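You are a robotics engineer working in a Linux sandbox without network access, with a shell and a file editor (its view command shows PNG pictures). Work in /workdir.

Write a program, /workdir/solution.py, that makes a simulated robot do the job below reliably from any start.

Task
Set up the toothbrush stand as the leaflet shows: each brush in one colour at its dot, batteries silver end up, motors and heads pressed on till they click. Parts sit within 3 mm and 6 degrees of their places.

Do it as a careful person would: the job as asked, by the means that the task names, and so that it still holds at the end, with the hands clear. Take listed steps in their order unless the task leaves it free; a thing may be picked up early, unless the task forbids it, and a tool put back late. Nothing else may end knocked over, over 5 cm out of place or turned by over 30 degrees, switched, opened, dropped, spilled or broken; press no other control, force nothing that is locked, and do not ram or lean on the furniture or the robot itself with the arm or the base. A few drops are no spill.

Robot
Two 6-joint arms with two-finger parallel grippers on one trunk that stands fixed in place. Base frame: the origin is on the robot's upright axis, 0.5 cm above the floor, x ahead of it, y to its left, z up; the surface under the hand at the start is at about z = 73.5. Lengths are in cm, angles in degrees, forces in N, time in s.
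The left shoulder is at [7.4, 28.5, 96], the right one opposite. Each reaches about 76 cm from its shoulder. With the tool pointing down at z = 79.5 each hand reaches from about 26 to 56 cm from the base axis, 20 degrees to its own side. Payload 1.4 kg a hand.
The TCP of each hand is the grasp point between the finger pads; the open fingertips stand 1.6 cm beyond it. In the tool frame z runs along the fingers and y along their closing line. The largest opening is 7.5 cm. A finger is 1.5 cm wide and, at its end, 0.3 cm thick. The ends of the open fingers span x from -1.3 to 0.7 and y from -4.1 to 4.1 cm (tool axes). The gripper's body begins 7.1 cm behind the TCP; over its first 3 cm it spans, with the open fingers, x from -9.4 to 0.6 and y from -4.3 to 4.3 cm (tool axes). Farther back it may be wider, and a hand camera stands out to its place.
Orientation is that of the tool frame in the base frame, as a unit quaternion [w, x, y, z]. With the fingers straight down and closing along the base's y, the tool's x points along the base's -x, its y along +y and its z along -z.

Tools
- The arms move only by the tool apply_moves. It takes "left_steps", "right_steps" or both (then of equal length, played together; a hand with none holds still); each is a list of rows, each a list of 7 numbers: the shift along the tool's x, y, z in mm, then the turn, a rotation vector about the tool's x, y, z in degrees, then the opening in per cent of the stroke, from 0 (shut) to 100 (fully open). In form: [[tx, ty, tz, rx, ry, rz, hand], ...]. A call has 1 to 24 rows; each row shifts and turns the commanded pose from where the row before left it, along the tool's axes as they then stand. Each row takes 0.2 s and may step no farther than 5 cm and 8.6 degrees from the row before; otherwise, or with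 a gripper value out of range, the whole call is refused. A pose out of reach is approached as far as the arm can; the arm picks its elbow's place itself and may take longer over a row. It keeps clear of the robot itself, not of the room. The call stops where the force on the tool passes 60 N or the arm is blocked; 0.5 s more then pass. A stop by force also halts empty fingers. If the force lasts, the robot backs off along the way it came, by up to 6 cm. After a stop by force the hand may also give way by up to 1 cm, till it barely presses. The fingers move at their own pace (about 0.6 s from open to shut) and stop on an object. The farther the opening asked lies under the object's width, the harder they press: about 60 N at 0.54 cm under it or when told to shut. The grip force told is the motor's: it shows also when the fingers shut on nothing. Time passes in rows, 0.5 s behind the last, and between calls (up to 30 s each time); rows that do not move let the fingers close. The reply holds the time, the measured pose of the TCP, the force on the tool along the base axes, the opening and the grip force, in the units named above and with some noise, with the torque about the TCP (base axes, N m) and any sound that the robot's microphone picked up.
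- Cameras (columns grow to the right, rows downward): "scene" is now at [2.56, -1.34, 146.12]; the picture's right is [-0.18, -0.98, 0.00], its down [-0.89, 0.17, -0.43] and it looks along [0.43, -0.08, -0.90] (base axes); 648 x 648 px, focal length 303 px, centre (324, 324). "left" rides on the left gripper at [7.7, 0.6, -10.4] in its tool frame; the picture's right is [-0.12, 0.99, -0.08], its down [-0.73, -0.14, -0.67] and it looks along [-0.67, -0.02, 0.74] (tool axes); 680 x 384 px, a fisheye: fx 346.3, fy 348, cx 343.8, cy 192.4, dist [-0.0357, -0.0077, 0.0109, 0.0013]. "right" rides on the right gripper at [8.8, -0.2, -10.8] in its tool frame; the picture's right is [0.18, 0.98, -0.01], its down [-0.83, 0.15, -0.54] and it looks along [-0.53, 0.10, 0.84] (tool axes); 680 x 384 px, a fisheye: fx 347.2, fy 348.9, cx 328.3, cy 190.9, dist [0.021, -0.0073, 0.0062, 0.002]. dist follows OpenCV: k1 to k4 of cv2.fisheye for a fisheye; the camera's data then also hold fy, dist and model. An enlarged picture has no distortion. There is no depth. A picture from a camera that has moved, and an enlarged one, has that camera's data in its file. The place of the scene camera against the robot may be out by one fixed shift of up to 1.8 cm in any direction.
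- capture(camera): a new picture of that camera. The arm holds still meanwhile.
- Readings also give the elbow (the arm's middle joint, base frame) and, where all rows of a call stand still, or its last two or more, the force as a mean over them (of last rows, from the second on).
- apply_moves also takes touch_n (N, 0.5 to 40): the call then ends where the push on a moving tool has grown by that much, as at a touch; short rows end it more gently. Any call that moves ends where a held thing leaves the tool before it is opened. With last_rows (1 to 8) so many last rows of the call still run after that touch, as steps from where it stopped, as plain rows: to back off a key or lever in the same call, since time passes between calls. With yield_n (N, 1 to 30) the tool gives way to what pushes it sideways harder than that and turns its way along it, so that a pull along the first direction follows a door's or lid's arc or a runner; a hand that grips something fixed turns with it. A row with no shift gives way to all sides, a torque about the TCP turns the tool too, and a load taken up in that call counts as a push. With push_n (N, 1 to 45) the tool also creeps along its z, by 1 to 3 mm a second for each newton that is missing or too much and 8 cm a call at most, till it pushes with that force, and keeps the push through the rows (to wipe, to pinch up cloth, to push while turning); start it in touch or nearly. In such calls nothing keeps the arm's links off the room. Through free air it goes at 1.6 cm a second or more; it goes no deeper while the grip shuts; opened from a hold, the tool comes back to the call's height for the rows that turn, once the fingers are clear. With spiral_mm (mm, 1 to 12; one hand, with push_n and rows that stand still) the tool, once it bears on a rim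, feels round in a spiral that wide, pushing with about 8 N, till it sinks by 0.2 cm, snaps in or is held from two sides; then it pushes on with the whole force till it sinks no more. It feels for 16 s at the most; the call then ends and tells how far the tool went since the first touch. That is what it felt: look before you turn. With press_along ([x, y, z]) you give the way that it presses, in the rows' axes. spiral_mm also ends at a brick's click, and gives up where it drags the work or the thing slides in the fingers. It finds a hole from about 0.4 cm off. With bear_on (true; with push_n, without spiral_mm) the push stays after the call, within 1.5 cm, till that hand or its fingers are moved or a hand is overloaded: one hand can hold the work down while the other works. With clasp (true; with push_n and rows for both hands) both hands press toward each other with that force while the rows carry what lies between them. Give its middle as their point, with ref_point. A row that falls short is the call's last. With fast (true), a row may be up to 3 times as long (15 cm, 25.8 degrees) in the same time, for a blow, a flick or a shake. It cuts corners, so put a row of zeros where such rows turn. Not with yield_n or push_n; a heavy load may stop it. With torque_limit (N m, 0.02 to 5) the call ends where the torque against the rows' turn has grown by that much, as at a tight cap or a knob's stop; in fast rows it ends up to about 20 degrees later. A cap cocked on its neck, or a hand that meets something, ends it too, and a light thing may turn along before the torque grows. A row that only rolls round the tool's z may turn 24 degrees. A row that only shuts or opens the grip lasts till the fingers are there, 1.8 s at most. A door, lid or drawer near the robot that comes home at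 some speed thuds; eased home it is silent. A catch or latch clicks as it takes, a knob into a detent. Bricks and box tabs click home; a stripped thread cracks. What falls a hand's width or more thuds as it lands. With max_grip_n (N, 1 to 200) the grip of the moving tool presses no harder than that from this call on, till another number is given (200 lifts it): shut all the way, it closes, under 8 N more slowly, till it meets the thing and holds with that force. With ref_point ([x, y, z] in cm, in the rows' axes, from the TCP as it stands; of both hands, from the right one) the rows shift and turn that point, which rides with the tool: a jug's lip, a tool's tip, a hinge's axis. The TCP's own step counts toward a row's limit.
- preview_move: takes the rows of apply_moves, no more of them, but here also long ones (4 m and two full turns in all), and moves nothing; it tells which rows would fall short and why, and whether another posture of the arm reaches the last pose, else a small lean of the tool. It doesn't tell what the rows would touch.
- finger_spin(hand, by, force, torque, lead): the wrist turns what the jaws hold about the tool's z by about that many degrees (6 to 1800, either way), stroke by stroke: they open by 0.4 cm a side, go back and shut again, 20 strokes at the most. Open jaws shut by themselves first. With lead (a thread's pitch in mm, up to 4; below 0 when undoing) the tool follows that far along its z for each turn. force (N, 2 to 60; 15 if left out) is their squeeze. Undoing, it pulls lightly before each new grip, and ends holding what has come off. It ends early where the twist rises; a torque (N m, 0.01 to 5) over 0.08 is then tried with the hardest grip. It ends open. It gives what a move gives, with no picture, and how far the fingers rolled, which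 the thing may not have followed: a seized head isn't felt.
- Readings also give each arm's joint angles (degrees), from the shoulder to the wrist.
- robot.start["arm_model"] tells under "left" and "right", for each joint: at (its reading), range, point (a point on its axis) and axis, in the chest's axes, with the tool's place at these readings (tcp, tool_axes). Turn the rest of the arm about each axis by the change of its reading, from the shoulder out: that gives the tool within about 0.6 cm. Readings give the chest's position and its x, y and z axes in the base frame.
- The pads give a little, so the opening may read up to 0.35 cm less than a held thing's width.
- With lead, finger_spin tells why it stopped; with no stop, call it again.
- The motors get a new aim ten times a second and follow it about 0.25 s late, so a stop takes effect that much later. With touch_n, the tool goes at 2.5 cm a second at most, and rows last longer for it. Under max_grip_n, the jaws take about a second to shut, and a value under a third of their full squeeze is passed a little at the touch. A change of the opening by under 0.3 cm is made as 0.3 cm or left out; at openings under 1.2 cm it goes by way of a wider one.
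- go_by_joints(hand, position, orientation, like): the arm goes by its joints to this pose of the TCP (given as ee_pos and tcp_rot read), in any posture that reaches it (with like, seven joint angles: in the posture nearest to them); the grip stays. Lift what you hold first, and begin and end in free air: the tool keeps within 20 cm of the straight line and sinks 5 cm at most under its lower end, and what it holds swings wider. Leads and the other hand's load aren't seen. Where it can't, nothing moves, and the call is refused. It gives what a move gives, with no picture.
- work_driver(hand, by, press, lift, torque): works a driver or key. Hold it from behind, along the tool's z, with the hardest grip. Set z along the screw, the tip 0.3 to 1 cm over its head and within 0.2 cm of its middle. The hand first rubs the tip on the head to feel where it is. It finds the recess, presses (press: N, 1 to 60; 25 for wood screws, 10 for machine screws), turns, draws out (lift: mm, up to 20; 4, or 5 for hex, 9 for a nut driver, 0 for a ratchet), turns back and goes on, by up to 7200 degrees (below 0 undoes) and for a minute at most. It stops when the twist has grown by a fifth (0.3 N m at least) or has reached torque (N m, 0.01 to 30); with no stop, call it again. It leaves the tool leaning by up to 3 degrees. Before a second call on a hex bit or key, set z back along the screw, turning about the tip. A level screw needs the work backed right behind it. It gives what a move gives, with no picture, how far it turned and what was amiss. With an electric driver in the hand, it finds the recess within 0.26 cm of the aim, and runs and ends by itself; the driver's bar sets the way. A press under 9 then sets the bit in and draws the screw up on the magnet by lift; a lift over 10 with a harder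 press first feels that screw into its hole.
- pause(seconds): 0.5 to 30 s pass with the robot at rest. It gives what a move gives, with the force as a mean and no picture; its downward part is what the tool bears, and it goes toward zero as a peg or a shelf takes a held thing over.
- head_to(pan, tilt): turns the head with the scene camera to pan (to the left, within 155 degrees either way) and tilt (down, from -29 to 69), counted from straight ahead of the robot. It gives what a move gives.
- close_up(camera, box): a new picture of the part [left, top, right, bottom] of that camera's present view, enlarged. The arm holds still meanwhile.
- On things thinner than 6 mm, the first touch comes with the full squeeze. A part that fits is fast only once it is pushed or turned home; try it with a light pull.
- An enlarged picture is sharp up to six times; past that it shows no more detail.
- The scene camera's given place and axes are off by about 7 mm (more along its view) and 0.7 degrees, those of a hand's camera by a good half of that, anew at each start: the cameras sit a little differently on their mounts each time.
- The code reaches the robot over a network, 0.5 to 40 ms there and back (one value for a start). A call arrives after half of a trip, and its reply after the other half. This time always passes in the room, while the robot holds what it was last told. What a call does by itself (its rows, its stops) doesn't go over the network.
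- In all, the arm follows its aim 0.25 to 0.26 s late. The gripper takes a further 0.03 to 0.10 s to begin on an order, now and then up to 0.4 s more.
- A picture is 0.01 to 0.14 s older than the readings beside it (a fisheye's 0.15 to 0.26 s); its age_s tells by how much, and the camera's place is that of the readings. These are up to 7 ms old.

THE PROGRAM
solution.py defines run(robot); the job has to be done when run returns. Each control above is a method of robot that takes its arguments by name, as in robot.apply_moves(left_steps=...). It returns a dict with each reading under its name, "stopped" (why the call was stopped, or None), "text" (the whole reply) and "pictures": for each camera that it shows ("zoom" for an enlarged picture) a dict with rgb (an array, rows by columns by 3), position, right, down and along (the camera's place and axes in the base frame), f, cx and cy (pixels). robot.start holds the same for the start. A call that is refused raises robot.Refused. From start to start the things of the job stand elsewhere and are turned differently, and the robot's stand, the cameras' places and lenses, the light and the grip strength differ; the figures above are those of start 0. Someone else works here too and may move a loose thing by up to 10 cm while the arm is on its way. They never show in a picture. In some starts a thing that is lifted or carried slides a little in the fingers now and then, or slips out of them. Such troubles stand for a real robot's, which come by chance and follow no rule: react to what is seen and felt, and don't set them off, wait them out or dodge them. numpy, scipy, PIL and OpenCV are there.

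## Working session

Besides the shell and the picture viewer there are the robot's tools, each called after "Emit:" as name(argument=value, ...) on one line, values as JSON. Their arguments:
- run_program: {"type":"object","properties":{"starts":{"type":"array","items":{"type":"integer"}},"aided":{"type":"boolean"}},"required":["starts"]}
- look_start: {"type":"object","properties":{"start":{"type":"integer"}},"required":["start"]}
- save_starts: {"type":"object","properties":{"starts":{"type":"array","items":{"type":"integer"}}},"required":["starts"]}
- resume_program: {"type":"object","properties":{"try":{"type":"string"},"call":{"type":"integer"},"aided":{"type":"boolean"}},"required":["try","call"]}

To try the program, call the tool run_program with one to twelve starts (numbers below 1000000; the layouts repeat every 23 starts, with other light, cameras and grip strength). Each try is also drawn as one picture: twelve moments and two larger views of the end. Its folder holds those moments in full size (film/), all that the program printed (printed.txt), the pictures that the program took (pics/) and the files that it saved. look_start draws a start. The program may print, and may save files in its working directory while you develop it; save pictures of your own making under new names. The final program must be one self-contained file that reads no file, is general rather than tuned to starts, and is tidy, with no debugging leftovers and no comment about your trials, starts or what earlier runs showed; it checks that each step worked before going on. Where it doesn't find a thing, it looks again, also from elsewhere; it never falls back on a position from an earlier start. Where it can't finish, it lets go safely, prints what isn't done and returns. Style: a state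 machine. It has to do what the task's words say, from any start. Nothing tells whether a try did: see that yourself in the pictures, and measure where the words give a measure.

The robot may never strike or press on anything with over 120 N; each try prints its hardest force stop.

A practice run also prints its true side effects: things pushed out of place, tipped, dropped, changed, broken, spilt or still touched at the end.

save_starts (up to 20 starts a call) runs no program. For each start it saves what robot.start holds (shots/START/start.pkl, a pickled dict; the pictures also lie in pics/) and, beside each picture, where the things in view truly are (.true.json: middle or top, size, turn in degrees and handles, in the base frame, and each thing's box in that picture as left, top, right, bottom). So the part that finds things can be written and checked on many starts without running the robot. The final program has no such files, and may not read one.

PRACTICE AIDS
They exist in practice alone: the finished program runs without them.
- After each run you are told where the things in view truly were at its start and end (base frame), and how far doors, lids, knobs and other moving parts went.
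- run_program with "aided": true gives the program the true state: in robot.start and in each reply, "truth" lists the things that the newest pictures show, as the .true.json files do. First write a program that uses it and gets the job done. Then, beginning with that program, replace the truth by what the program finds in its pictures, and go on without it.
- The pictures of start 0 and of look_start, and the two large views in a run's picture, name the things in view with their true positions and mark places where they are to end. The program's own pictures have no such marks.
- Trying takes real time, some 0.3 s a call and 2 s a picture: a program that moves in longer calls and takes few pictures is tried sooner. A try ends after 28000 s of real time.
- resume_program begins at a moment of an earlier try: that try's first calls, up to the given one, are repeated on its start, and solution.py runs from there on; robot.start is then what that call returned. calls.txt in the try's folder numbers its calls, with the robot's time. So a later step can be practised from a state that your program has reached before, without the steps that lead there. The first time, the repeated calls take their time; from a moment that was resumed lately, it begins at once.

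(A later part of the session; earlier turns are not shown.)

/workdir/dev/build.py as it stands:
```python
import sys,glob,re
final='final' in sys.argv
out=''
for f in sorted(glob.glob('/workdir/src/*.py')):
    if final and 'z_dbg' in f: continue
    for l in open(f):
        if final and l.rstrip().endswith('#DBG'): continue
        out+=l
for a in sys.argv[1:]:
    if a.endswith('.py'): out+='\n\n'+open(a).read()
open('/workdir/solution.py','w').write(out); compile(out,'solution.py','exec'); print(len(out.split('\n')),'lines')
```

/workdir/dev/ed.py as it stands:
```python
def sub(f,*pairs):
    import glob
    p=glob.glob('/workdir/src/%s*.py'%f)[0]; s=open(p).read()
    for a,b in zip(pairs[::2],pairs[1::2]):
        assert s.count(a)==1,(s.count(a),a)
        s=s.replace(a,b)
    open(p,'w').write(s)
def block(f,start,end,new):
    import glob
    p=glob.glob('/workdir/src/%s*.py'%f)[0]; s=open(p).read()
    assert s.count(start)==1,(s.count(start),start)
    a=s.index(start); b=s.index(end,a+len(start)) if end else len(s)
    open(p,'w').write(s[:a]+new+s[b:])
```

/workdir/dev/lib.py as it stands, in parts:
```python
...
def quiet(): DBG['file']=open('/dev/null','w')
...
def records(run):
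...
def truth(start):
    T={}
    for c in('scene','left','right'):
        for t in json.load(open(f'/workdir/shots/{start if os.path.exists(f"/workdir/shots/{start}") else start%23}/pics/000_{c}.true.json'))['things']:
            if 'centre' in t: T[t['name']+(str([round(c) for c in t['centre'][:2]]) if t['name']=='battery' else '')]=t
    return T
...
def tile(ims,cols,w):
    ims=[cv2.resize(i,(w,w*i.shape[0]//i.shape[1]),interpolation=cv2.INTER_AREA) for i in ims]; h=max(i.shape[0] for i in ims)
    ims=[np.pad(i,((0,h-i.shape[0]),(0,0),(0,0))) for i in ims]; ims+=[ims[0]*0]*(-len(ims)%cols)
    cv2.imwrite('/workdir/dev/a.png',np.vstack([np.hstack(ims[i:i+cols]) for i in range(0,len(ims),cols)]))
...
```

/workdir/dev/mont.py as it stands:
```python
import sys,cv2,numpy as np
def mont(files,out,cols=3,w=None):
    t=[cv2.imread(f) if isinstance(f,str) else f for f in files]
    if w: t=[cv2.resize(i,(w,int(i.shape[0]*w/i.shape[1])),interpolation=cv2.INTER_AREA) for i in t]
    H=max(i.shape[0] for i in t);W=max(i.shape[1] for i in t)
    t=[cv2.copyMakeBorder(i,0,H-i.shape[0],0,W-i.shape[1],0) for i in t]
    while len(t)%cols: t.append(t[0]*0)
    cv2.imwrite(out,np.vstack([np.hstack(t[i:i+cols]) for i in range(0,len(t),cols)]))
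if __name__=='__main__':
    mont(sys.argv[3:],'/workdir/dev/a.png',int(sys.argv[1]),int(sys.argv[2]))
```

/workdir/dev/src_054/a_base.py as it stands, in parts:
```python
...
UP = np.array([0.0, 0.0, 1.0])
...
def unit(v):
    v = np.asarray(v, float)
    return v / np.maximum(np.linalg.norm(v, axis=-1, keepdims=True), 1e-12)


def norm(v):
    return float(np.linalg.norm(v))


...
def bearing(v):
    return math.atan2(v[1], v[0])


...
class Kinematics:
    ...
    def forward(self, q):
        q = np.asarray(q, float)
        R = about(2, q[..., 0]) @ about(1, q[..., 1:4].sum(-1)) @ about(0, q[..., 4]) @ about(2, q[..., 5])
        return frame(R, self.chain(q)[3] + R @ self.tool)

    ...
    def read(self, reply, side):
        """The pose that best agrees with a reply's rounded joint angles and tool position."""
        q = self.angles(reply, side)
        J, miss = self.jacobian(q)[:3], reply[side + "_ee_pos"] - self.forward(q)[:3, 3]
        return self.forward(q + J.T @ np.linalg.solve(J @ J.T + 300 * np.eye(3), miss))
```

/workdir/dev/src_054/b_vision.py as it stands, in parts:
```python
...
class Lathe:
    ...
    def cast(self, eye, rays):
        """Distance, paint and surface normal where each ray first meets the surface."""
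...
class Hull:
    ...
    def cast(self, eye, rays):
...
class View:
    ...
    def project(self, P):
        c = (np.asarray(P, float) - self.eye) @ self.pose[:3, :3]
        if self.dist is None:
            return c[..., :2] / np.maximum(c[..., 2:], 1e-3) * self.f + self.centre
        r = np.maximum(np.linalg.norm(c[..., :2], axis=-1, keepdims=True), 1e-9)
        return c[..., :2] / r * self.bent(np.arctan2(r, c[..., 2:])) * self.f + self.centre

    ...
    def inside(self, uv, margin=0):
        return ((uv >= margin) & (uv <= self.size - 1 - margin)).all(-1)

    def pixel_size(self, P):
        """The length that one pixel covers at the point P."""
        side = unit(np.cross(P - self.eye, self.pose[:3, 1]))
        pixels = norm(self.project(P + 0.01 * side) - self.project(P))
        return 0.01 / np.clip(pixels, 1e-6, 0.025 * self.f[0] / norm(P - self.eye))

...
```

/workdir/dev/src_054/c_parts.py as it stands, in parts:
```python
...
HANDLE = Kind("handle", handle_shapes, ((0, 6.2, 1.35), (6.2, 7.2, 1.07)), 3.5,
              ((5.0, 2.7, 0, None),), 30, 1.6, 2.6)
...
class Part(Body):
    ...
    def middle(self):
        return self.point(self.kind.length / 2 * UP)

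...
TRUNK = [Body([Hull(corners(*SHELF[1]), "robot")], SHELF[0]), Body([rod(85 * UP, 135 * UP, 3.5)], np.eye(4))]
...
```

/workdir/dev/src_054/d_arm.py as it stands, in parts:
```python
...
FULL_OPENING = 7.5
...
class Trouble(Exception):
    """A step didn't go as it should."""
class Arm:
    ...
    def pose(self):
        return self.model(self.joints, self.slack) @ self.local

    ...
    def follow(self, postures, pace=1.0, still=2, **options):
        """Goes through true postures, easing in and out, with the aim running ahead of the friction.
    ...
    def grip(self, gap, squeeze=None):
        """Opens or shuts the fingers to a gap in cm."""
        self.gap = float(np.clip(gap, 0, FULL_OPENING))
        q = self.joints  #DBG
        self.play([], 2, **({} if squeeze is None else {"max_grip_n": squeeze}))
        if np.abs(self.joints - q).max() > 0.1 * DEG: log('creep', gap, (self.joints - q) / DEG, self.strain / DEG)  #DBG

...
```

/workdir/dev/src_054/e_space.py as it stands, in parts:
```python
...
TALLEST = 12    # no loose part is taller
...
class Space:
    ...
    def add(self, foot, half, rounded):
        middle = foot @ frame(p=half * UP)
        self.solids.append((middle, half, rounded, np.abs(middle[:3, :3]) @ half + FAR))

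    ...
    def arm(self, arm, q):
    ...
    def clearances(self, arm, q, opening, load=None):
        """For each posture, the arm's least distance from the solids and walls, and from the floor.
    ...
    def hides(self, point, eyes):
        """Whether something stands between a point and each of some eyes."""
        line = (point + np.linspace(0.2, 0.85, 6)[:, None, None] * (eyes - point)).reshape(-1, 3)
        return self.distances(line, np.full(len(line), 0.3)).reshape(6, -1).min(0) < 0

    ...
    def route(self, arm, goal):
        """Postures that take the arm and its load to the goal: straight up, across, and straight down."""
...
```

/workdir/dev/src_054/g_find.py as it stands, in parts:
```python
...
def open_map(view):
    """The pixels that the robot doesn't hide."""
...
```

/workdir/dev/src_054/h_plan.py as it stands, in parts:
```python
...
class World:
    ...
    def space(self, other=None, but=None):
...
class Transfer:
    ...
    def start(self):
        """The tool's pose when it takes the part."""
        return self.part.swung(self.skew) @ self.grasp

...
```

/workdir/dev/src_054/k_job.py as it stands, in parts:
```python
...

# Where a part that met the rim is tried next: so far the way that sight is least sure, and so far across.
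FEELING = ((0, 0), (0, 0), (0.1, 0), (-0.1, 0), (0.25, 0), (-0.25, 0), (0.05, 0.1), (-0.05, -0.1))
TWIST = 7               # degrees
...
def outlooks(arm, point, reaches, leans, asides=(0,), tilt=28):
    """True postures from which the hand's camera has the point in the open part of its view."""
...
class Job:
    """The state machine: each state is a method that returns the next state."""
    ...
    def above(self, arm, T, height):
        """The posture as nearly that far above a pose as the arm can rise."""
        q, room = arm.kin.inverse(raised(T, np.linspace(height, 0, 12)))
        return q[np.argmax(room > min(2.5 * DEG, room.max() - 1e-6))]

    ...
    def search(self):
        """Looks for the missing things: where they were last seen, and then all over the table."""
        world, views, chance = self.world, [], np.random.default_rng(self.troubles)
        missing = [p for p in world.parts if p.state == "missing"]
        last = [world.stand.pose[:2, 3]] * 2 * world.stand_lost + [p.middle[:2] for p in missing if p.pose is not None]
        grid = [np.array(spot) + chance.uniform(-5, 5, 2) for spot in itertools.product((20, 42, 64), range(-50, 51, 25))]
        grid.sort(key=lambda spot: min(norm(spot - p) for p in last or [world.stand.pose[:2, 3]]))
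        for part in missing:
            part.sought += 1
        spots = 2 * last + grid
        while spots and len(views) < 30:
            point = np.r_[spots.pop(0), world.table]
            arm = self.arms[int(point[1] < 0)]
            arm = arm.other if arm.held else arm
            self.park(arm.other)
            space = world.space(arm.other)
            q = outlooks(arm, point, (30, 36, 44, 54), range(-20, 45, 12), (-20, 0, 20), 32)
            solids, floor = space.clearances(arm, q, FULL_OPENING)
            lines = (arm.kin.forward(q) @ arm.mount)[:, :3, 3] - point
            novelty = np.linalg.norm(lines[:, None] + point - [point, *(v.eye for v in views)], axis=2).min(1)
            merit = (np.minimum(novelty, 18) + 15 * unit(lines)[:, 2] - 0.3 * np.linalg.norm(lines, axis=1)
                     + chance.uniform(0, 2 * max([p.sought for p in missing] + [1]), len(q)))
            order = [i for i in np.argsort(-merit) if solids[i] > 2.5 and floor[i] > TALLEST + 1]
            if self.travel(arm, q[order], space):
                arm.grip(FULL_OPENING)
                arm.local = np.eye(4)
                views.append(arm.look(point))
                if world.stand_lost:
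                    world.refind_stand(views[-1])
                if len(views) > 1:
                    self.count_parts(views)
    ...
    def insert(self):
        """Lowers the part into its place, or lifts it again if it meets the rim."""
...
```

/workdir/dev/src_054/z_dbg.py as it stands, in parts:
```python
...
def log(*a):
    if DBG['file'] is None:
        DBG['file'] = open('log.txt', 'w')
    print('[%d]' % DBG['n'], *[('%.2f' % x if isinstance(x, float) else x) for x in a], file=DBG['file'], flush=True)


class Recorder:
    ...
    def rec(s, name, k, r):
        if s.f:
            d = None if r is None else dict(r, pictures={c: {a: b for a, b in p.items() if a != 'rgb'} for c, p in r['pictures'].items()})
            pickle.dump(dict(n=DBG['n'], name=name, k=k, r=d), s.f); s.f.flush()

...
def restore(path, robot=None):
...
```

```bash
cd /workdir && for s in 1080 1057 1103; do grep -E "census|==|leg " runs/055_start$s/log.txt | cut -c1-150 | grep -E "blue|==|leg"; echo; done
cat > dev/t129.py <<'EOF'
exec(open('/workdir/dev/lib.py').read())
quiet()
ims=[]
for s in (1080,1057,1103):
    job=restore('/workdir/runs/055_start%d/job.pkl'%s)
    P=np.array([0.5,56.7,76.8])
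    for i,v in enumerate(job.views):
        uv=v.project(P)
        if v.inside(uv,0):
            u,w=uv.round().astype(int)
            print(s,i,uv,open_map(v)[w,u],'px',v.pixel_size(P),'ray z',unit(P-v.eye)[2])
            if s==1080:
                im=v.rgb[:,:,::-1].copy(); cv2.circle(im,(u,w),25,(0,0,255),1); ims.append(im)
tile(ims,2,680)
EOF
python3 dev/t129.py
```

```text
[0] == SURVEY  t=0 real=0 MB=94/94
[42] == CALIBRATE  t=76 real=47 MB=113/122
[77] == FIND  t=178 real=103 MB=167/182
[77] census blue head 2.68 [56.33 -0.34 77.11] True True
[77] census blue motor 0.88 [18.93 59.91 74.59] False True
[77] census blue motor 0.27 [-6.82 64.82 74.65] False False
[77] census blue motor 0.24 [-9.05 65.58 74.62] False False
[77] census blue motor 0.17 [17.23 59.5  74.59] False False
[77] census blue handle 0.17 [-6.24 63.42 74.56] False True
[77] == CHOOSE  t=178 real=131 MB=217/234
[77] == SEARCH  t=178 real=131 MB=217/234

[0] == SURVEY  t=0 real=0 MB=94/93
[42] == CALIBRATE  t=75 real=46 MB=113/121
[78] == FIND  t=179 real=100 MB=170/181
[78] census blue head 2.47 [56.47 -0.27 77.12] True True
[78] census blue motor 1.78 [18.93 60.01 74.58] False True
[78] census blue handle 0.30 [-7.04 63.78 74.57] False True
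[78] census blue head 0.28 [59.06 -2.08 74.  ] False False
[78] census blue head 0.16 [29.72 20.43 77.11] True False
[78] == CHOOSE  t=179 real=133 MB=215/230
[78] == SEARCH  t=179 real=133 MB=215/230

[0] == SURVEY  t=0 real=0 MB=94/93
[42] == CALIBRATE  t=74 real=46 MB=113/121
[75] == FIND  t=167 real=97 MB=171/183
[75] census blue head 3.30 [56.45 -0.32 77.07] True True
[75] census blue motor 2.29 [19.04 60.   74.53] False True
[75] census blue motor 0.43 [-8.12 65.82 74.61] False False
[75] census blue handle 0.17 [-7.02 65.25 74.6 ] False True
[75] == CHOOSE  t=167 real=133 MB=217/232
[75] == SEARCH  t=167 real=133 MB=217/232

1080 6 [665.58  58.52] False px 0.1479915660543942 ray z -0.43962041188857565
1080 7 [545.15 154.9 ] False px 0.16929874280765655 ray z -0.40889562544274277
1080 9 [649.16 285.57] False px 0.2447973624481125 ray z -0.33452956157231345
1080 17 [450.32 352.99] False px 0.2743830827167169 ray z -0.2745983980938533
1057 2 [669.77  93.31] False px 0.18957180737719714 ray z -0.3719005707538163
1057 6 [635.45  74.67] True px 0.1617975972989283 ray z -0.44901907951816217
1057 7 [518.22 157.75] True px 0.1850489606009987 ray z -0.4200034948047847
1057 9 [658.57 259.79] False px 0.23671269058718303 ray z -0.331650629551831
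1057 17 [468.94 361.49] False px 0.2798114810957322 ray z -0.2738322803935053
1103 6 [662.97  84.83] True px 0.16751444246008093 ray z -0.43845660003588605
1103 7 [552.39 181.85] False px 0.1746772641055848 ray z -0.4081074542780717
1103 9 [595.48 262.45] False px 0.26500376633895156 ray z -0.3379027102112392
1103 17 [418.5  335.72] False px 0.3042062985948694 ray z -0.2793962043251579
```

View /workdir/dev/a.png

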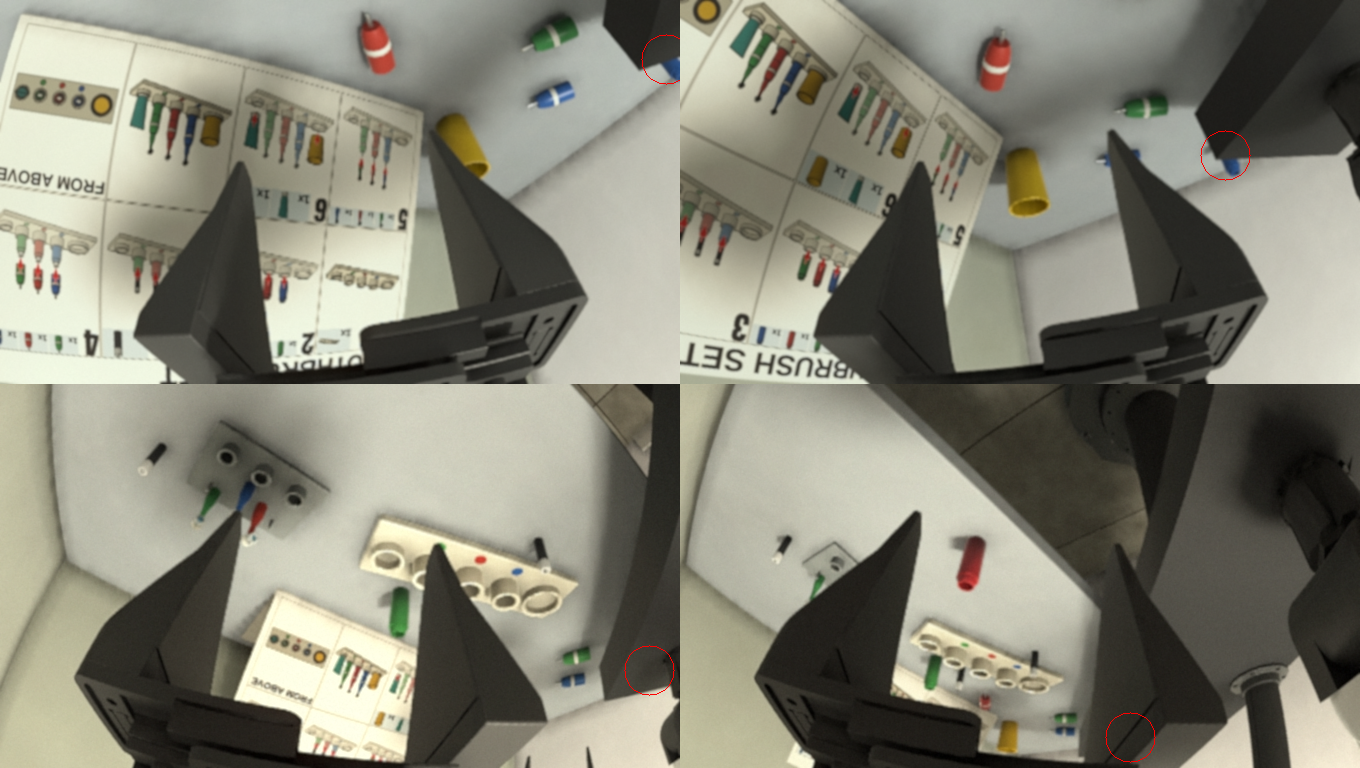

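```bash
cd /workdir && cat > dev/t130.py <<'EOF'
exec(open('/workdir/dev/lib.py').read())
quiet()
P=np.array([0.5,56.7,76.8])
for s in (1080,1057,1103):
    job=restore(sorted(glob.glob('/workdir/runs/055_start%d/ck/ck_*.pkl'%s))[-1]); world=job.world
    part=[p for p in world.parts if p.state=='missing']; print(s,[(str(p),None if p.pose is None else p.middle) for p in part])
    point=np.r_[part[0].middle[:2],world.table]; arm=job.arms[0]; space=world.space(arm.other)
    q=outlooks(arm, point, (30, 36, 44, 54), range(-20, 45, 12), (-20, 0, 20), 32)
    solids,floor=space.clearances(arm,q,FULL_OPENING); ok=(solids>2.5)&(floor>TALLEST+1)
    eyes=(arm.kin.forward(q)@arm.mount)[:,:3,3]; lines=eyes-point
    merit=18+15*unit(lines)[:,2]-.3*np.linalg.norm(lines,axis=1)
    vis=np.isinf(cast(TRUNK,P,unit(eyes-P))[0])
    print(len(q),ok.sum(),(ok&vis).sum(), 'walls',np.degrees([bearing(w) for w in world.walls.ways]),world.walls.least)
    for i in [i for i in np.argsort(-merit) if ok[i]][:6]: print('  ',eyes[i],merit[i],vis[i],space.route(arm,q[i]) is not None)
fs=sorted(glob.glob('/workdir/runs/054_start1080/pics/*.png'))
fs=[f for f in fs if int(os.path.basename(f)[:3])>77]
ims=[]
for f in fs[:12]:
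    j=json.load(open(f[:-4]+'.json')); print(os.path.basename(f),j['position']); ims.append(cv2.imread(f))
tile(ims[:6],2,680)
EOF
python3 dev/t130.py; grep -n -E "^TRUNK|^SHELF" -A2 src/*.py
```

```text
1080 [('blue handle', array([-6.24, 63.42, 74.56]))]
187 14 14 walls [113. 127. 141.  23.  37.  51. -67. -53. -39.] [59.75 48.46 35.   90.72 87.27 90.16 54.76 59.12 67.87]
   [ 22.08  47.07 102.74] 14.836959095382875 True True
   [ 16.88  40.3  102.74] 14.836959095382873 True True
   [ 22.16  44.33 100.96] 14.231656397061297 True True
   [ 16.25  37.63 100.96] 14.231656397061295 True True
   [26.76 44.37 95.3 ] 12.300000000000002 True True
   [30.57 53.56 95.3 ] 12.3 True True
1057 [('blue handle', array([-7.04, 63.78, 74.57]))]
177 15 15 walls [113. 127. 141.  23.  37.  51. -67. -53. -39.] [59.84 48.53 35.05 90.79 87.37 90.29 55.4  59.12 67.91]
   [ 16.08  40.66 102.74] 14.836959095382873 True True
   [ 21.27  47.43 102.74] 14.836959095382868 True True
   [ 21.35  44.7  100.96] 14.231656397061295 True True
   [ 15.44  38.   100.96] 14.231656397061288 True True
   [29.76 53.92 95.3 ] 12.300000000000008 True True
   [25.96 44.73 95.3 ] 12.300000000000002 True True
1103 [('blue handle', array([-7.02, 65.25, 74.6 ]))]
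179 16 16 walls [113. 127. 141.  23.  37.  51. -67. -53. -39.] [59.79 48.46 34.96 90.84 87.36 90.21 55.51 59.12 67.88]
   [ 21.37  46.16 100.92] 14.231656397061295 True True
   [ 23.71  50.2  100.92] 14.231656397061295 True True
   [ 18.76  42.76 100.92] 14.231656397061293 True True
   [ 15.47  39.46 100.92] 14.23165639706129 True True
   [25.98 46.2  95.26] 12.300000000000002 True True
   [29.79 55.39 95.26] 12.3 True True
083_zoom.png [7.47, -7.6, 100.06]
089_zoom.png [16.45, 16.92, 109.16]
096_zoom.png [36.49, 3.05, 109.19]
106_left.png [47.57, 20.04, 103.01]
110_left.png [19.58, 20.62, 108.36]
117_left.png [29.22, 4.46, 102.85]
125_right.png [50.46, -6.81, 101.84]
135_left.png [45.14, 47.32, 102.92]
141_left.png [58.23, 40.56, 106.62]
148_right.png [53.43, -26.45, 95.16]
157_left.png [14.94, 51.65, 102.05]
161_left.png [33.25, 63.11, 100.81]
src/c_parts.py:184:SHELF = frame(p=[2, 0, 79.5]), (28, 86, 5.7)    # the plate that carries the arms: its underside and size
src/c_parts.py:185:TRUNK = [Body([Hull(corners(*SHELF[1]), "robot")], SHELF[0]), Body([rod(85 * UP, 135 * UP, 3.5)], np.eye(4))]
src/c_parts.py-186-
src/c_parts.py-187-
```

View /workdir/dev/a.png

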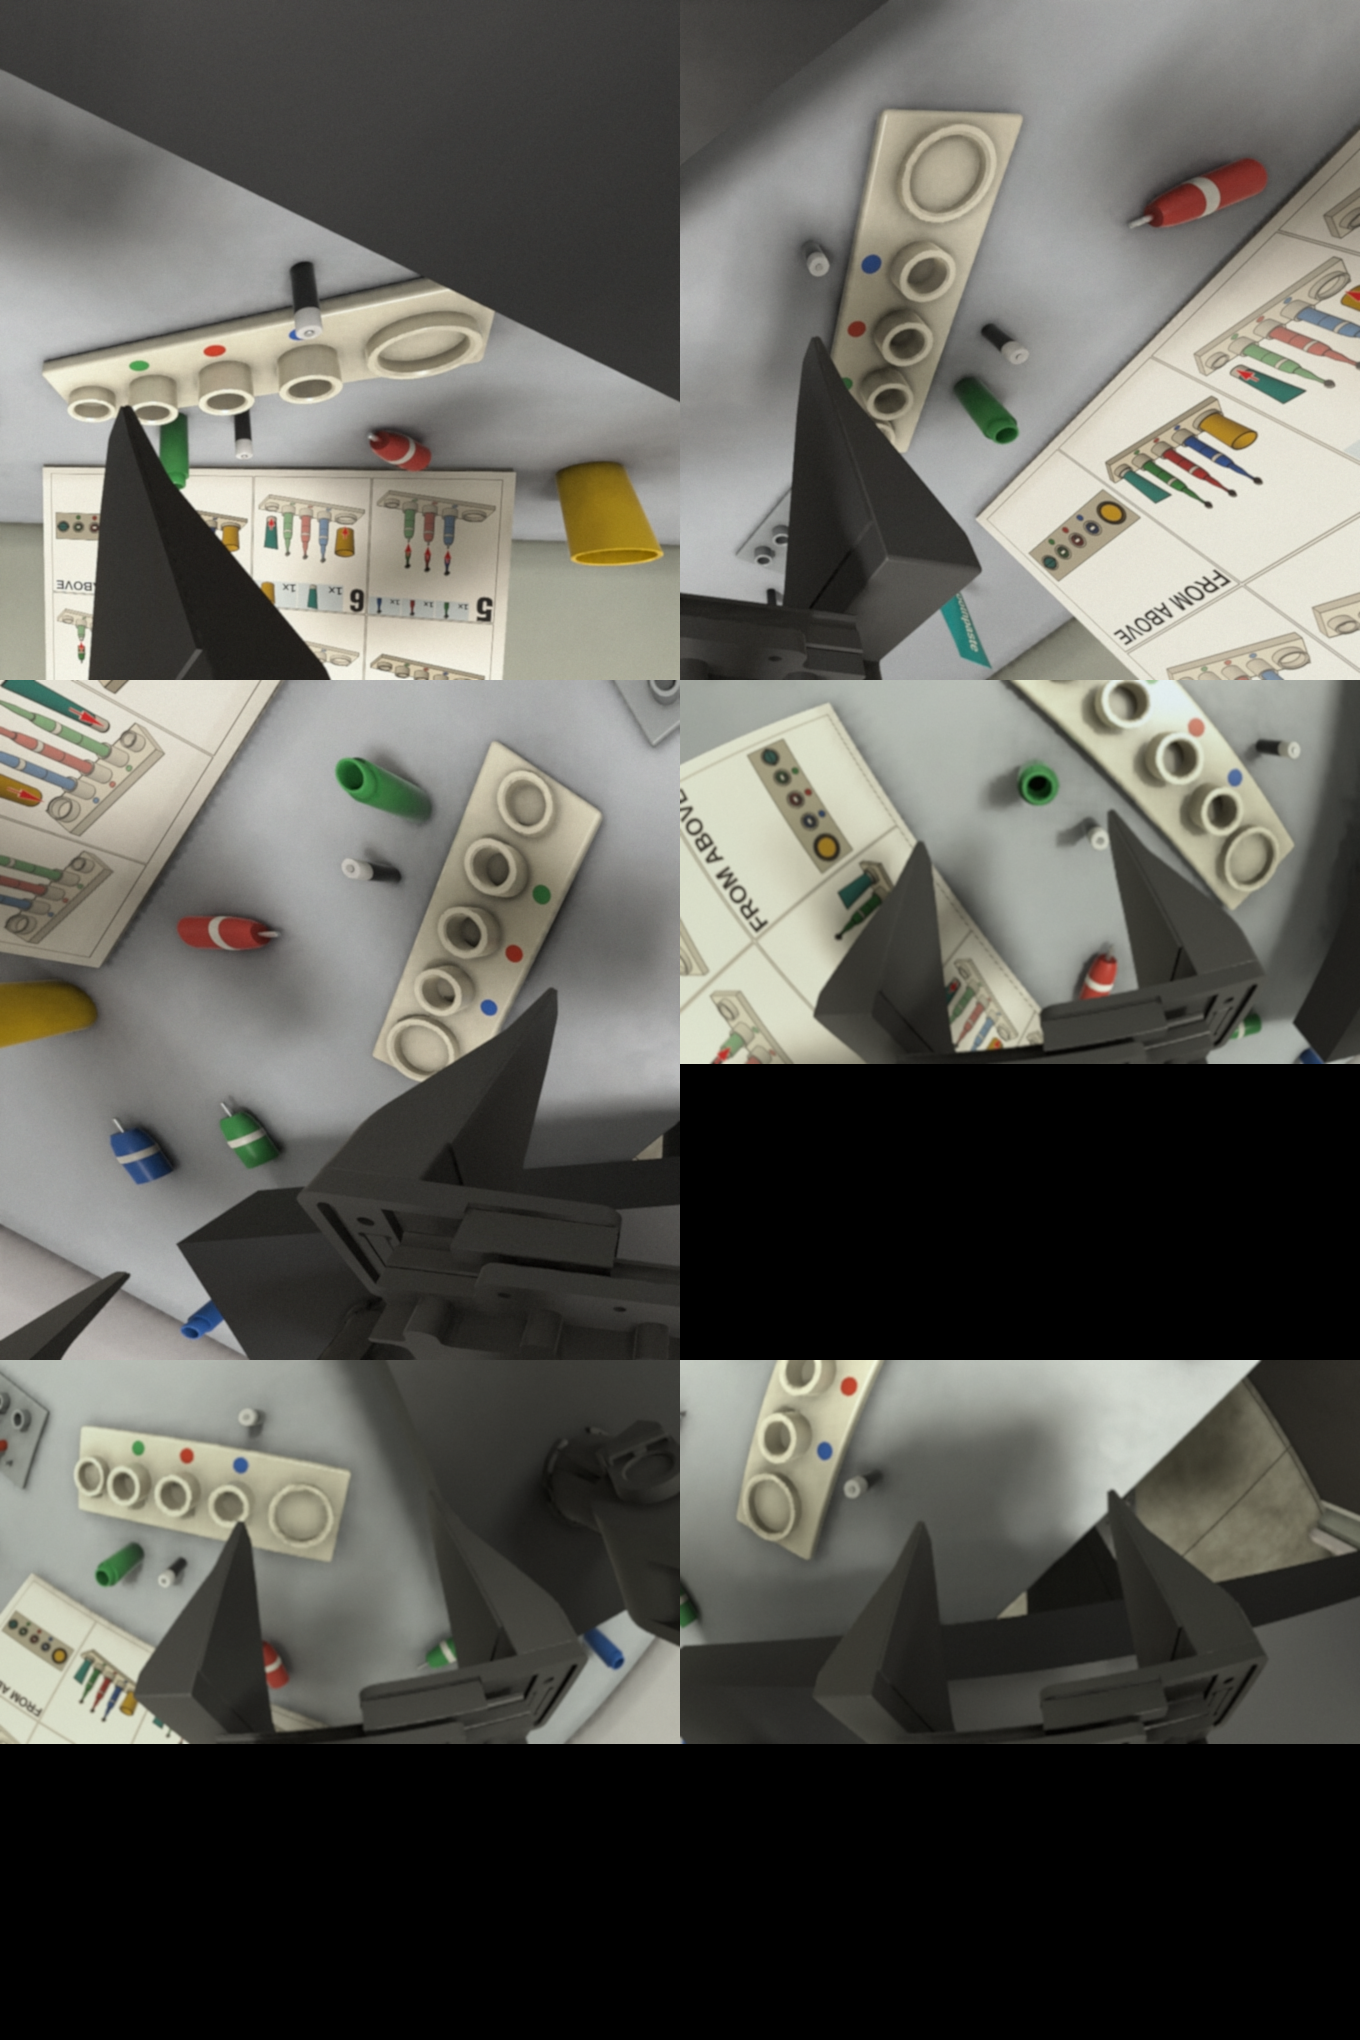

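```bash
cd /workdir && cat > dev/p41.py <<'EOF'
import sys; sys.path.insert(0,'/workdir/dev')
from ed import *
sub('k_', '''
# Where a part that met the rim''', '''SEARCH_SPOTS = np.array([*itertools.product((20, 42, 64), range(-50, 51, 25)),      # in front of the robot
                         *itertools.product((15, 40), (-75, 75)), (0, -58), (0, 58)])    # and beside it

# Where a part that met the rim''',
'''        grid = [np.array(spot) + chance.uniform(-5, 5, 2) for spot in itertools.product((20, 42, 64), range(-50, 51, 25))]
''','''        grid = list(SEARCH_SPOTS + chance.uniform(-5, 5, SEARCH_SPOTS.shape))
''',
"len(views) < 30:", "len(views) < 36:",
'''                     + chance.uniform(0, 2 * max([p.sought for p in missing] + [1]), len(q)))
''','''                     - 6 * space.hides(point + 3 * UP, point + lines)
                     + chance.uniform(0, 2 * max([p.sought for p in missing] + [1]), len(q)))
''')
EOF
grep -q SEARCH_SPOTS src/k_job.py || python3 dev/p41.py; ls shots | sort -n | tr '\n' ' '; cat dev/s2.py; sed -n 70,80p runs/055_start1080/calls.txt | cut -c1-100
```

```text
0 1 2 3 4 5 6 7 8 9 10 11 12 13 14 15 16 17 18 19 20 21 22 23 25 29 33 46 48 69 92 100 101 102 103 104 105 106 107 108 109 110 111 112 113 114 115 116 117 118 119 120 121 122 123 124 125 126 127 128 129 138 161 184 207 230 253 276 299 322 345 368 391 414 437 460 483 506 529 552 575 598 621 644 667 690 713 1000 5001 5002 5003 5004 5005 5006 5007 5008 5009 5010 5011 5012 5013 5014 5015 5016 5017 5018 5019 5020 50031 99999 100027 123456 200021 234567 300013 345678 400009 432100 500003 555555 600000 654321 700017 765432 812345 876543 900001 987654 RESUME = '/workdir/runs/050_start1098/ck/ck_617.pkl'
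GUARD = -9
def STOP(job):
    return job.state is State.APPROACH
70 159.4 s apply_moves
71 165.0 s apply_moves
72 168.1 s apply_moves
73 168.9 s go_by_joints
74 168.9 s close_up
75 174.3 s apply_moves
76 177.3 s apply_moves
77 178.0 s go_by_joints
```

```bash
cd /workdir && cat > dev/s4.py <<'EOF'
RESUME = '/workdir/runs/055_start1080/ck/ck_77.pkl'
def STOP(job):
    h = next(p for p in job.world.parts if p.kind is HANDLE and p.colour == 'blue')
    if not h.sought: h.pose = None
    return h.state == 'home'
EOF
python3 dev/build.py dev/s4.py
```

```text
3124 lines
```

Emit:
resume_program(try="055_start1080", call=77, aided=true)

```text
start 1080: the program ran to its end; ended at 346 s after 99 calls; force stops 0; side effects: none; picture: runs/056_start1080/film.png
truly, at the start (base frame, cm): toothbrush stand middle [35.5, 20.4, 75.4], turned -37.0 degrees; blue brush handle middle [0.5, 56.7, 76.8], turned -36.0 degrees; battery middle [27.0, 17.1, 75.8], turned 14.0 degrees; red brush handle middle [34.5, -9.2, 76.8], turned -91.0 degrees; battery middle [41.7, 26.4, 75.8], turned -96.0 degrees; green brush handle middle [46.5, 23.0, 76.8], turned -82.0 degrees; battery middle [64.7, -8.8, 75.8], turned -64.0 degrees; yellow rinsing beaker middle [33.7, 59.4, 77.5], turned -155.0 degrees; teal toothpaste tube middle [70.3, 11.2, 78.9], turned -153.0 degrees; blue brush motor middle [19.3, 59.5, 74.6], turned 4.0 degrees; blue brush head middle [56.5, -0.1, 77.2], turned -62.0 degrees; red brush motor middle [38.3, 40.1, 74.6], turned -97.0 degrees; red brush head middle [56.8, 3.0, 77.2], turned -87.0 degrees; green brush motor middle [20.0, 47.9, 74.6], turned 10.0 degrees; green brush head middle [61.2, -1.0, 77.2], turned -66.0 degrees; bathroom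 door lever middle [51.8, -62.5, 101.4], turned to -0.0 degrees (shut 0.0, open 40.0)
truly, at the end (base frame, cm): toothbrush stand middle [35.5, 20.4, 75.4], turned -37.0 degrees; blue brush handle middle [32.2, 23.2, 78.3], turned -73.0 degrees; battery middle [27.0, 17.1, 75.8], turned 14.0 degrees; red brush handle middle [34.5, -9.2, 76.8], turned -91.0 degrees; battery middle [41.7, 26.4, 75.8], turned -96.0 degrees; green brush handle middle [46.5, 23.0, 76.8], turned -82.0 degrees; battery middle [64.7, -8.8, 75.8], turned -64.0 degrees; yellow rinsing beaker middle [33.7, 59.4, 77.5], turned -155.0 degrees; teal toothpaste tube middle [70.3, 11.2, 78.9], turned -153.0 degrees; blue brush motor middle [19.3, 59.5, 74.6], turned 4.0 degrees; red brush motor middle [38.3, 40.1, 74.6], turned -97.0 degrees; red brush head middle [56.8, 3.0, 77.2], turned -87.0 degrees; green brush motor middle [20.0, 47.9, 74.6], turned 10.0 degrees; spares holder middle [56.5, 0.2, 74.4], turned -61.0 degrees; toothbrush leaflet middle [58.5, 42.3, 87.6], turned -53.0 degrees
truly, parts that move: bathroom door lever turns from 0 (shut) to 40 (open) degrees: -0 at the start, -0 to -0 on the way, -0 at the end
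```

```bash
cd /workdir && grep -E "census|==|leg |TROUBLE|tight" runs/056_start1080/log.txt | cut -c1-130 | uniq | head -70
```

```text
[77] == CHOOSE  t=178 real=79 MB=90/90
[77] == SEARCH  t=178 real=79 MB=90/90
[92] tight route 3.20 2 [0.46 3.45] [11, 17]
[96] tight route 3.20 2 [3.45 0.84] [17, 10]
[108] tight route 3.20 2 [0.53 3.45] [11, 17]
[112] tight route 3.20 2 [3.45 0.84] [17, 10]
[127] census blue handle 0.21 [ 0.14 57.12 76.74] True True
[127] tight route 3.20 2 [3.19 0.9 ] [17, 13]
[132] census blue handle 0.61 [ 0.23 57.08 76.73] True True
[132] == CHOOSE  t=275 real=131 MB=133/146
[132] leg blue handle left cost 1.18 g 5.00 0.70 skew 0.00 0 [31.78 23.04 74.83]
[132] == APPROACH blue handle t=275 real=131 MB=126/146
[132] tight route 3.20 2 [3.45 0.57] [17, 16]
[137] == GRASP blue handle t=290 real=139 MB=129/147
[146] == CARRY blue handle t=302 real=147 MB=129/148
[151] tight route 3.20 2 [0.49 2.4 ] [11, 17]
[156] == ALIGN blue handle t=324 real=176 MB=134/148
[167] == INSERT blue handle t=334 real=193 MB=134/148
[171] == RELEASE blue handle t=340 real=204 MB=139/148
[174] == CHECK blue handle t=346 real=208 MB=139/148
[176] == CHOOSE blue handle t=346 real=211 MB=139/148
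```

```bash
cd /workdir; cat > dev/t131.py <<'EOF'
exec(open('/workdir/dev/lib.py').read())
# distinct layouts among the saved starts and the runs
def sig(things):
    d={}
    for t in things:
        if 'centre' in t and t['name']!='battery' and 'leaflet' not in t['name'] and 'door' not in t['name']: d[t['name']]=np.array(t['centre'][:2])
    return d
S={}
for s in sorted(map(int,os.listdir('/workdir/shots'))):
    try: S[s]=sig(truth(s).values())
    except Exception as e: print('no',s)
RUN=set()
for run in sorted(glob.glob('/workdir/runs/0[2-9]*')):
    s=int(run.split('start')[1])
    if os.path.exists(run+'/calls.txt') and len(open(run+'/calls.txt').readlines())>700: RUN.add(s)
    if s not in S and os.path.exists(run+'/rec.pkl'):
        e=pickle.load(open(run+'/rec.pkl','rb'))
        if e['r'].get('truth') and e['r']['time_s']==0: S[s]=sig(e['r']['truth'])
G=[]
for s,d in sorted(S.items()):
    for g in G:
        e=S[g[0]]; k=set(d)&set(e)
        if g[0]%23==s%23 and k and max(norm(d[n]-e[n]) for n in k)<4: g.append(s); break
    else: G.append([s])
print(len(S),'starts',len(G),'layouts')
for g in sorted(G,key=lambda g:g[0]%23):
    if sum(h[0]%23==g[0]%23 for h in G)>1: print(g[0]%23,[str(s)+'*'*(s in RUN) for s in g],S[g[0]].get('toothbrush stand'))
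EOF
python3 dev/t131.py
```

```text
219 starts 25 layouts
0 ['0*', '23*', '46', '92', '115', '138', '161*', '184', '207', '230', '253*', '276', '299', '345', '368', '414', '437', '460', '483', '506', '529', '552', '598', '621', '713', '1012*', '1035*', '1058*', '5014', '100027'] [34.9 -6. ]
0 ['69*', '322*', '391*', '575*', '644', '667', '690'] [33.8 -5.4]
22 ['22*', '45*', '68*', '114', '1011*', '1057*', '1080', '1103', '5013', '432100', '600000'] [35.5 20.4]
22 ['91*', '1034*', '1126'] [ 39.5 -10.7]
```

```bash
cd /workdir && for k in tube beaker handle battery head; do echo "== $k"; grep -l -E "census.*$k [0-9.]+ .* False True" runs/0*/log.txt | while read f; do echo -n "${f:5:15}($(grep -E "census.*$k [0-9.]+ .* False True" $f | tail -1 | awk '{print $1,$(NF-6)}' )) "; done; echo; done; cat dev/x.py; sed -n 1,183p src/c_parts.py | sed -n 60,183p
```

```text
== tube
019_start0/log.([1578] 0.64) 034_start81/log([974] tube) 036_start1001/l([895] tube) 036_start1003/l([1035] tube) 036_start1007/l([869] 0.60) 040_start1020/l([897] 0.41) 044_start1032/l([889] tube) 
== beaker
024_start23/log([61] 2.12) 028_start106/lo([904] beaker) 031_start161/lo([71] 2.71) 033_start253/lo([68] 1.05) 
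== handle
022_start22/log([60] handle) 028_start100/lo([180] handle) 028_start104/lo([121] 0.39) 033_start45/log([69] handle) 034_start45/log([69] handle) 034_start68/log([69] handle) 038_start1011/l([69] handle) 055_start1057/l([78] handle) 055_start1080/l([77] handle) 055_start1103/l([75] 0.17) 
== battery
018_start0/log.([322] 0.21) 020_start3/log.([59] battery) 028_start101/lo([211] 0.44) 028_start103/lo([262] 0.22) 028_start105/lo([222] battery) 028_start107/lo([250] 0.43) 040_start1012/l([304] battery) 
== head
019_start10/log([698] head) 019_start14/log([532] head) 022_start15/log([699] head) 023_start12/log([680] head) 028_start100/lo([839] head) 028_start101/lo([1569] 0.55) 028_start103/lo([763] 0.21) 028_start104/lo([647] head) 028_start107/lo([805] 0.32) 
import os
_start = int(os.getcwd().split('start')[-1]) if 'start' in os.getcwd() else 0
_rng = np.random.default_rng(_start)
_todo = [['handle', 'head'], ['battery', 'tube'], ['motor', 'beaker', 'STAND'], ['head', 'battery', 'STAND']][_start % 4]
_hover, _choose = Job.hover, Job.choose


def hover(self, arm, T, height):
    if arm.held and arm.held.kind.name in _todo and self.leg.socket is not None and (_rng.random() < 0.5 or arm.held.colour not in ('red', 'blue')):
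        _todo.remove(arm.held.kind.name)
        path = self.world.space(arm.other).route(arm, self.above(arm, T, height))
        if path is not None:
            path = np.vstack([np.linspace(a, b, 6) for a, b in zip([arm.posture, *path], path)])
            xy = arm.kin.forward(path)[:, :2, 3]
            gone = np.r_[0, np.cumsum(np.linalg.norm(np.diff(xy, axis=0), axis=1))]
            arm.follow(path[:1 + np.argmax(gone >= _rng.uniform(0, 0.8) * gone[-1])], 0.8, 0)
            log('INJECT drop', arm.held, arm.held.pose[:3, 3])
            arm.grip(arm.opening + 1); arm.grip(0)
            raise Trouble('injected drop')
    _hover(self, arm, T, height)


def choose(self):
    if 'STAND' in _todo and self.leg and self.leg.part.state == 'home' and _rng.random() < 0.15:
        _todo.remove('STAND')
        x = np.r_[_rng.uniform(3, 8) * heading(_rng.uniform(0, 6.3)), 0, 0, _rng.uniform(-8, 8) * DEG]
        log('INJECT stand', x)
        self.world.move_stand(nudged(self.world.stand.pose, x))
    return _choose(self)


Job.hover, Job.choose = hover, choose


def tube_shapes(c):
    rings = ((1.64, 1.58, 3.27), (1.86, 1.257, 6), (2.09, 0.688, 9), (2.28, 0.083, 11.65))
    return [Hull(np.vstack([oval(*ring, 24) for ring in rings]), c, creases=True),
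            Lathe([(0, 0, "white"), (1.39, 0, "white"), (1.51, 0.15, "white"), (1.505, 2.11, c), (1.57, 2.11, c),
                   (1.6, 2.77, "white"), (1.598, 3.27, c), (1.3, 3.37, c)])]


def beaker_shapes(c):
    return [Lathe([(0, 0, c), (2.3, 0, c), (2.845, 8.5, c), (2.78, 8.6, c), (2.5, 8.6, c), (2.0, 0.4, c), (0, 0.4, c)])]


@dataclass(eq=False)
class Kind:
    """One sort of part, at the size that goes with a 30 cm stand; heights count from its foot."""
    name: str
    shapes: object
    tiers: tuple        # (from, to, radius) of the cylinders that enclose it
    patch: float        # the height of the middle of its own colour
    grips: tuple        # where it may be held: (height, width, cost, bearings of the hand or None for any)
    squeeze: float
    seat: float         # the height of its foot over the stand's underside, once it is home
    entry: float        # how far it travels from the mouth of its place until it is home
    period: int = 0     # the turn after which it looks the same again, or 0 if it is round
    drop: float = 0.0   # how far short of home the fingers have to let it go
    tight: float = 0.0  # how far short of home it stays until it is pressed and clicks
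    pressing: tuple = ()    # where it is better held for that, if it has to be taken anew
    ends: tuple = ()        # where else it may be held, if it lies too far off
    flare: float = 0.0  # how much wider than at a grip it may be further up

    @property
    def length(self):
        return self.tiers[-1][1]

    @property
    def radius(self):
        return self.tiers[0][2]


HANDLE = Kind("handle", handle_shapes, ((0, 6.2, 1.35), (6.2, 7.2, 1.07)), 3.5,
              ((5.0, 2.7, 0, None),), 30, 1.6, 2.6)
BATTERY = Kind("battery", battery_shapes, ((0, 5.05, 0.71),), 1.8,
               ((4.2, 1.44, 0, None),), 25, 4.95, 3.85, drop=1.35)
MOTOR = Kind("motor", motor_shapes, ((0, 4.6, 1.35), (4.6, 5.6, 1.15), (5.6, 7.2, 0.3)), 2.7,
             ((2.6, 2.7, 0, None),), 60, 7.79, 1.01, tight=0.2, pressing=((6.35, 0.48, 0, None),),
             ends=((0.8, 2.7, 0, None), (6.35, 0.48, 0, None)))
HEAD = Kind("head", head_shapes, ((0, 2.6, 0.72), (2.6, 5.0, 0.5), (5.0, 6.36, 0.85)), 2.0,
            ((5.7, 1.31, 0, (0, 180)), (5.7, 1.31, 0.5, (90, 270)), (1.4, 1.43, 4, None)), 60, 13.4, 1.6,
            period=360, tight=1.2)
TUBE = Kind("tube", tube_shapes, ((0, 2.1, 1.5), (2.1, 7.0, 1.95), (7.0, 11.6, 2.3)), 6.8,
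            ((9.2, 1.45, 0, (0, 180)), (7.5, 4.2, 2.5, (90, 270)), (3.4, 3.25, 4, None)), 22, 1.6, 1.4,
            period=180, flare=0.4)
BEAKER = Kind("beaker", beaker_shapes, ((0, 4.3, 2.55), (4.3, 8.6, 2.85)), 4.5,
              ((7.6, 5.69, 0, None),), 25, 1.6, 1.2)
STEPS = ((HANDLE,), (BATTERY,), (MOTOR,), (HEAD,), (TUBE, BEAKER))
KINDS_OF = {**{c: (HANDLE, MOTOR, HEAD) for c in COLOURS}, "black": (BATTERY,), "teal": (TUBE,), "yellow": (BEAKER,)}


class Part(Body):
    """A part of the set. Its state is "missing", "loose", "held", "placed" (at its place) or "home"."""

    def __init__(self, kind, colour, pose=None, scale=1.0):
        super().__init__(kind.shapes(colour), pose, scale)
        self.kind, self.colour, self.state = kind, colour, "missing"
        self.socket, self.clicked = None, False
        self.sought = self.legs = self.presses = 0
        self.failures = []      # the tool's poses at the tries that went wrong

    def __str__(self):
        return self.kind.name if self.colour not in COLOURS else f"{self.colour} {self.kind.name}"

    @property
    def axis(self):
        return self.pose[:3, 2]

    @property
    def middle(self):
        return self.point(self.kind.length / 2 * UP)

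    @property
    def upright(self):
        return self.axis[2] > 0.9

    def swung(self, angle, height=None):
        """Its pose when turned on the table about a spot on its axis, or else the one where it is held."""
        pivot = self.point((height or self.kind.grips[0][0]) * UP)
        return frame(about(2, angle), pivot) @ frame(p=-pivot) @ self.pose

    def lost(self):
        """Notes that the part isn't where it was thought to be, and returns that trouble."""
        self.sought *= self.state == "missing"
        self.state, self.socket, self.clicked = "missing", None, False
        return Trouble(f"the {self} isn't where it was")

    def skin(self):
        """Points all over the part, in its own axes."""
        return self.scale * np.vstack([oval(r, r, h, 6 if r < 1 else 10) for low, high, r in self.kind.tiers
                                       for h in np.linspace(low, high, 2 + int((high - low) / 3))])


FINGERTIPS = np.array([0, 0, 1.6])


def finger_shapes(opening):
    tip = [(0.53, 0, 1.6), (0.53, 0.28, 1.6), (-0.7, 0, 1.6), (-0.7, 0.28, 1.6)]
    kink = [(0.5, 0, -0.92), (0.5, 0.73, -0.92), (-2.45, -0.03, -0.92), (-2.45, 0.44, -0.92)]
    root = [(0.65, 0.3, -5.4), (0.65, 2.43, -5.4), (-6.5, 0.53, -3.6), (-6.5, 1.2, -3.6), (-6.5, 0.3, -5.4)]
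    return [Hull([(x, side * (opening / 2 + t), z) for x, t, z in piece], "robot")
            for side in (1, -1) for piece in (tip + kink, kink + root)]


def palm_shapes(opening):
    half = opening / 2 + 3.6
    outline = ((1.2, -5.0), (1.2, -10), (-9.5, -10), (-9.5, -3.3))
    return [Hull([(x, y, z) for x, z in outline for y in (-half, half)], "robot")]


def rod(a, b, r):
    length = norm(b - a)
    return Lathe([(0, -r, "robot"), (r, -r, "robot"), (r, length + r, "robot"), (0, length + r, "robot")],
                 frame(turn_onto(UP, b - a), a))
```

```bash
cd /workdir && cat > dev/t132.py <<'EOF'
exec(open('/workdir/dev/lib.py').read())
tot=0
for run in sorted(glob.glob('/workdir/runs/0*')):
    if not os.path.exists(run+'/log.txt'): continue
    T=open(run+'/log.txt').read(); L=None
    tot+=T.count('closed')>12
    for m in re.finditer(r'\[(\d+)\] TROUBLE stopped in row (\d+) \((\w+) hand\): the held thing left',T):
        n=int(m.group(1)); before=T[:m.start()]
        st=re.findall(r'\[(\d+)\] == (\w+) (.*) t=',before)[-1]; cl=re.findall(r'\[(\d+)\] closed (.*)',before)
        try:
            L=L or {e['n']:e for e in records(run)}
            a,b=L[int(cl[-1][0])]['r'],L[n]['r']; s=m.group(3)
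            print(run[-13:],n,st[1:],'grasp no',len(cl),cl[-1][1],'dt %.1f'%(b['time_s']-a['time_s']),np.subtract(b[s+'_ee_pos'],a[s+'_ee_pos']),'INJ'*('INJECT' in T))
        except Exception as e: print(run,n,st,e)
print(tot)
EOF
python3 dev/t132.py
```

```text
ns/020_start4 445 ('CARRY', 'blue motor') grasp no 8 2.43 2.53 55.40 dt 7.7 [21.51  3.32  5.7 ] 
ns/020_start4 840 ('GRASP', 'tube') grasp no 19 1.29 1.50 8.70 dt 2.2 [0.1  0.06 3.04] 
044_start1032 862 ('CARRY', 'tube') grasp no 18 1.32 1.33 7.70 dt 10.1 [-23.48  13.44  10.54] 
052_start1064 333 ('GRASP', 'battery') grasp no 6 1.39 1.48 22.10 dt 2.2 [ 0.26 -0.12  3.23] 
053_start1070 484 ('CARRY', 'red motor') grasp no 9 2.52 2.64 51.90 dt 3.8 [-0.51 -0.36  5.52] 
148
```

```bash
cd /workdir && cat > dev/x2.py <<'EOF'
import os
_start = int(os.getcwd().split('start')[-1]) if 'start' in os.getcwd() else 0
_rng = np.random.default_rng(_start)
_todo = [['handle', 'head'], ['battery', 'tube'], ['head', 'beaker', 'motor'], ['tube', 'handle', 'battery']][_start % 4]
_hover = Job.hover


def hover(self, arm, T, height):
    if arm.held and arm.held.kind.name in _todo and not self.leg.revised and not self.leg.pecks and (_rng.random() < 0.5 or arm.held.colour not in ('red', 'blue')):
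        _todo.remove(arm.held.kind.name)
        path = self.world.space(arm.other).route(arm, self.above(arm, T, height))
        if path is not None:
            path = np.vstack([np.linspace(a, b, 6) for a, b in zip([arm.posture, *path], path)])
            xy = arm.kin.forward(path)[:, :3, 3]
            gone = np.r_[0, np.cumsum(np.linalg.norm(np.diff(xy, axis=0), axis=1))]
            arm.follow(path[:1 + np.argmax(gone >= _rng.uniform(0, 0.9) ** 2 * gone[-1])], 0.6, 0)
            log('INJECT drop', arm.held, arm.held.pose[:3, 3])
            arm.grip(arm.opening + 1); arm.grip(0)
            raise Trouble('injected drop')
    _hover(self, arm, T, height)


Job.hover = hover
EOF
python3 dev/build.py dev/x2.py; rm -rf dev/src_057; cp -r src dev/src_057
```

```text
3142 lines
```

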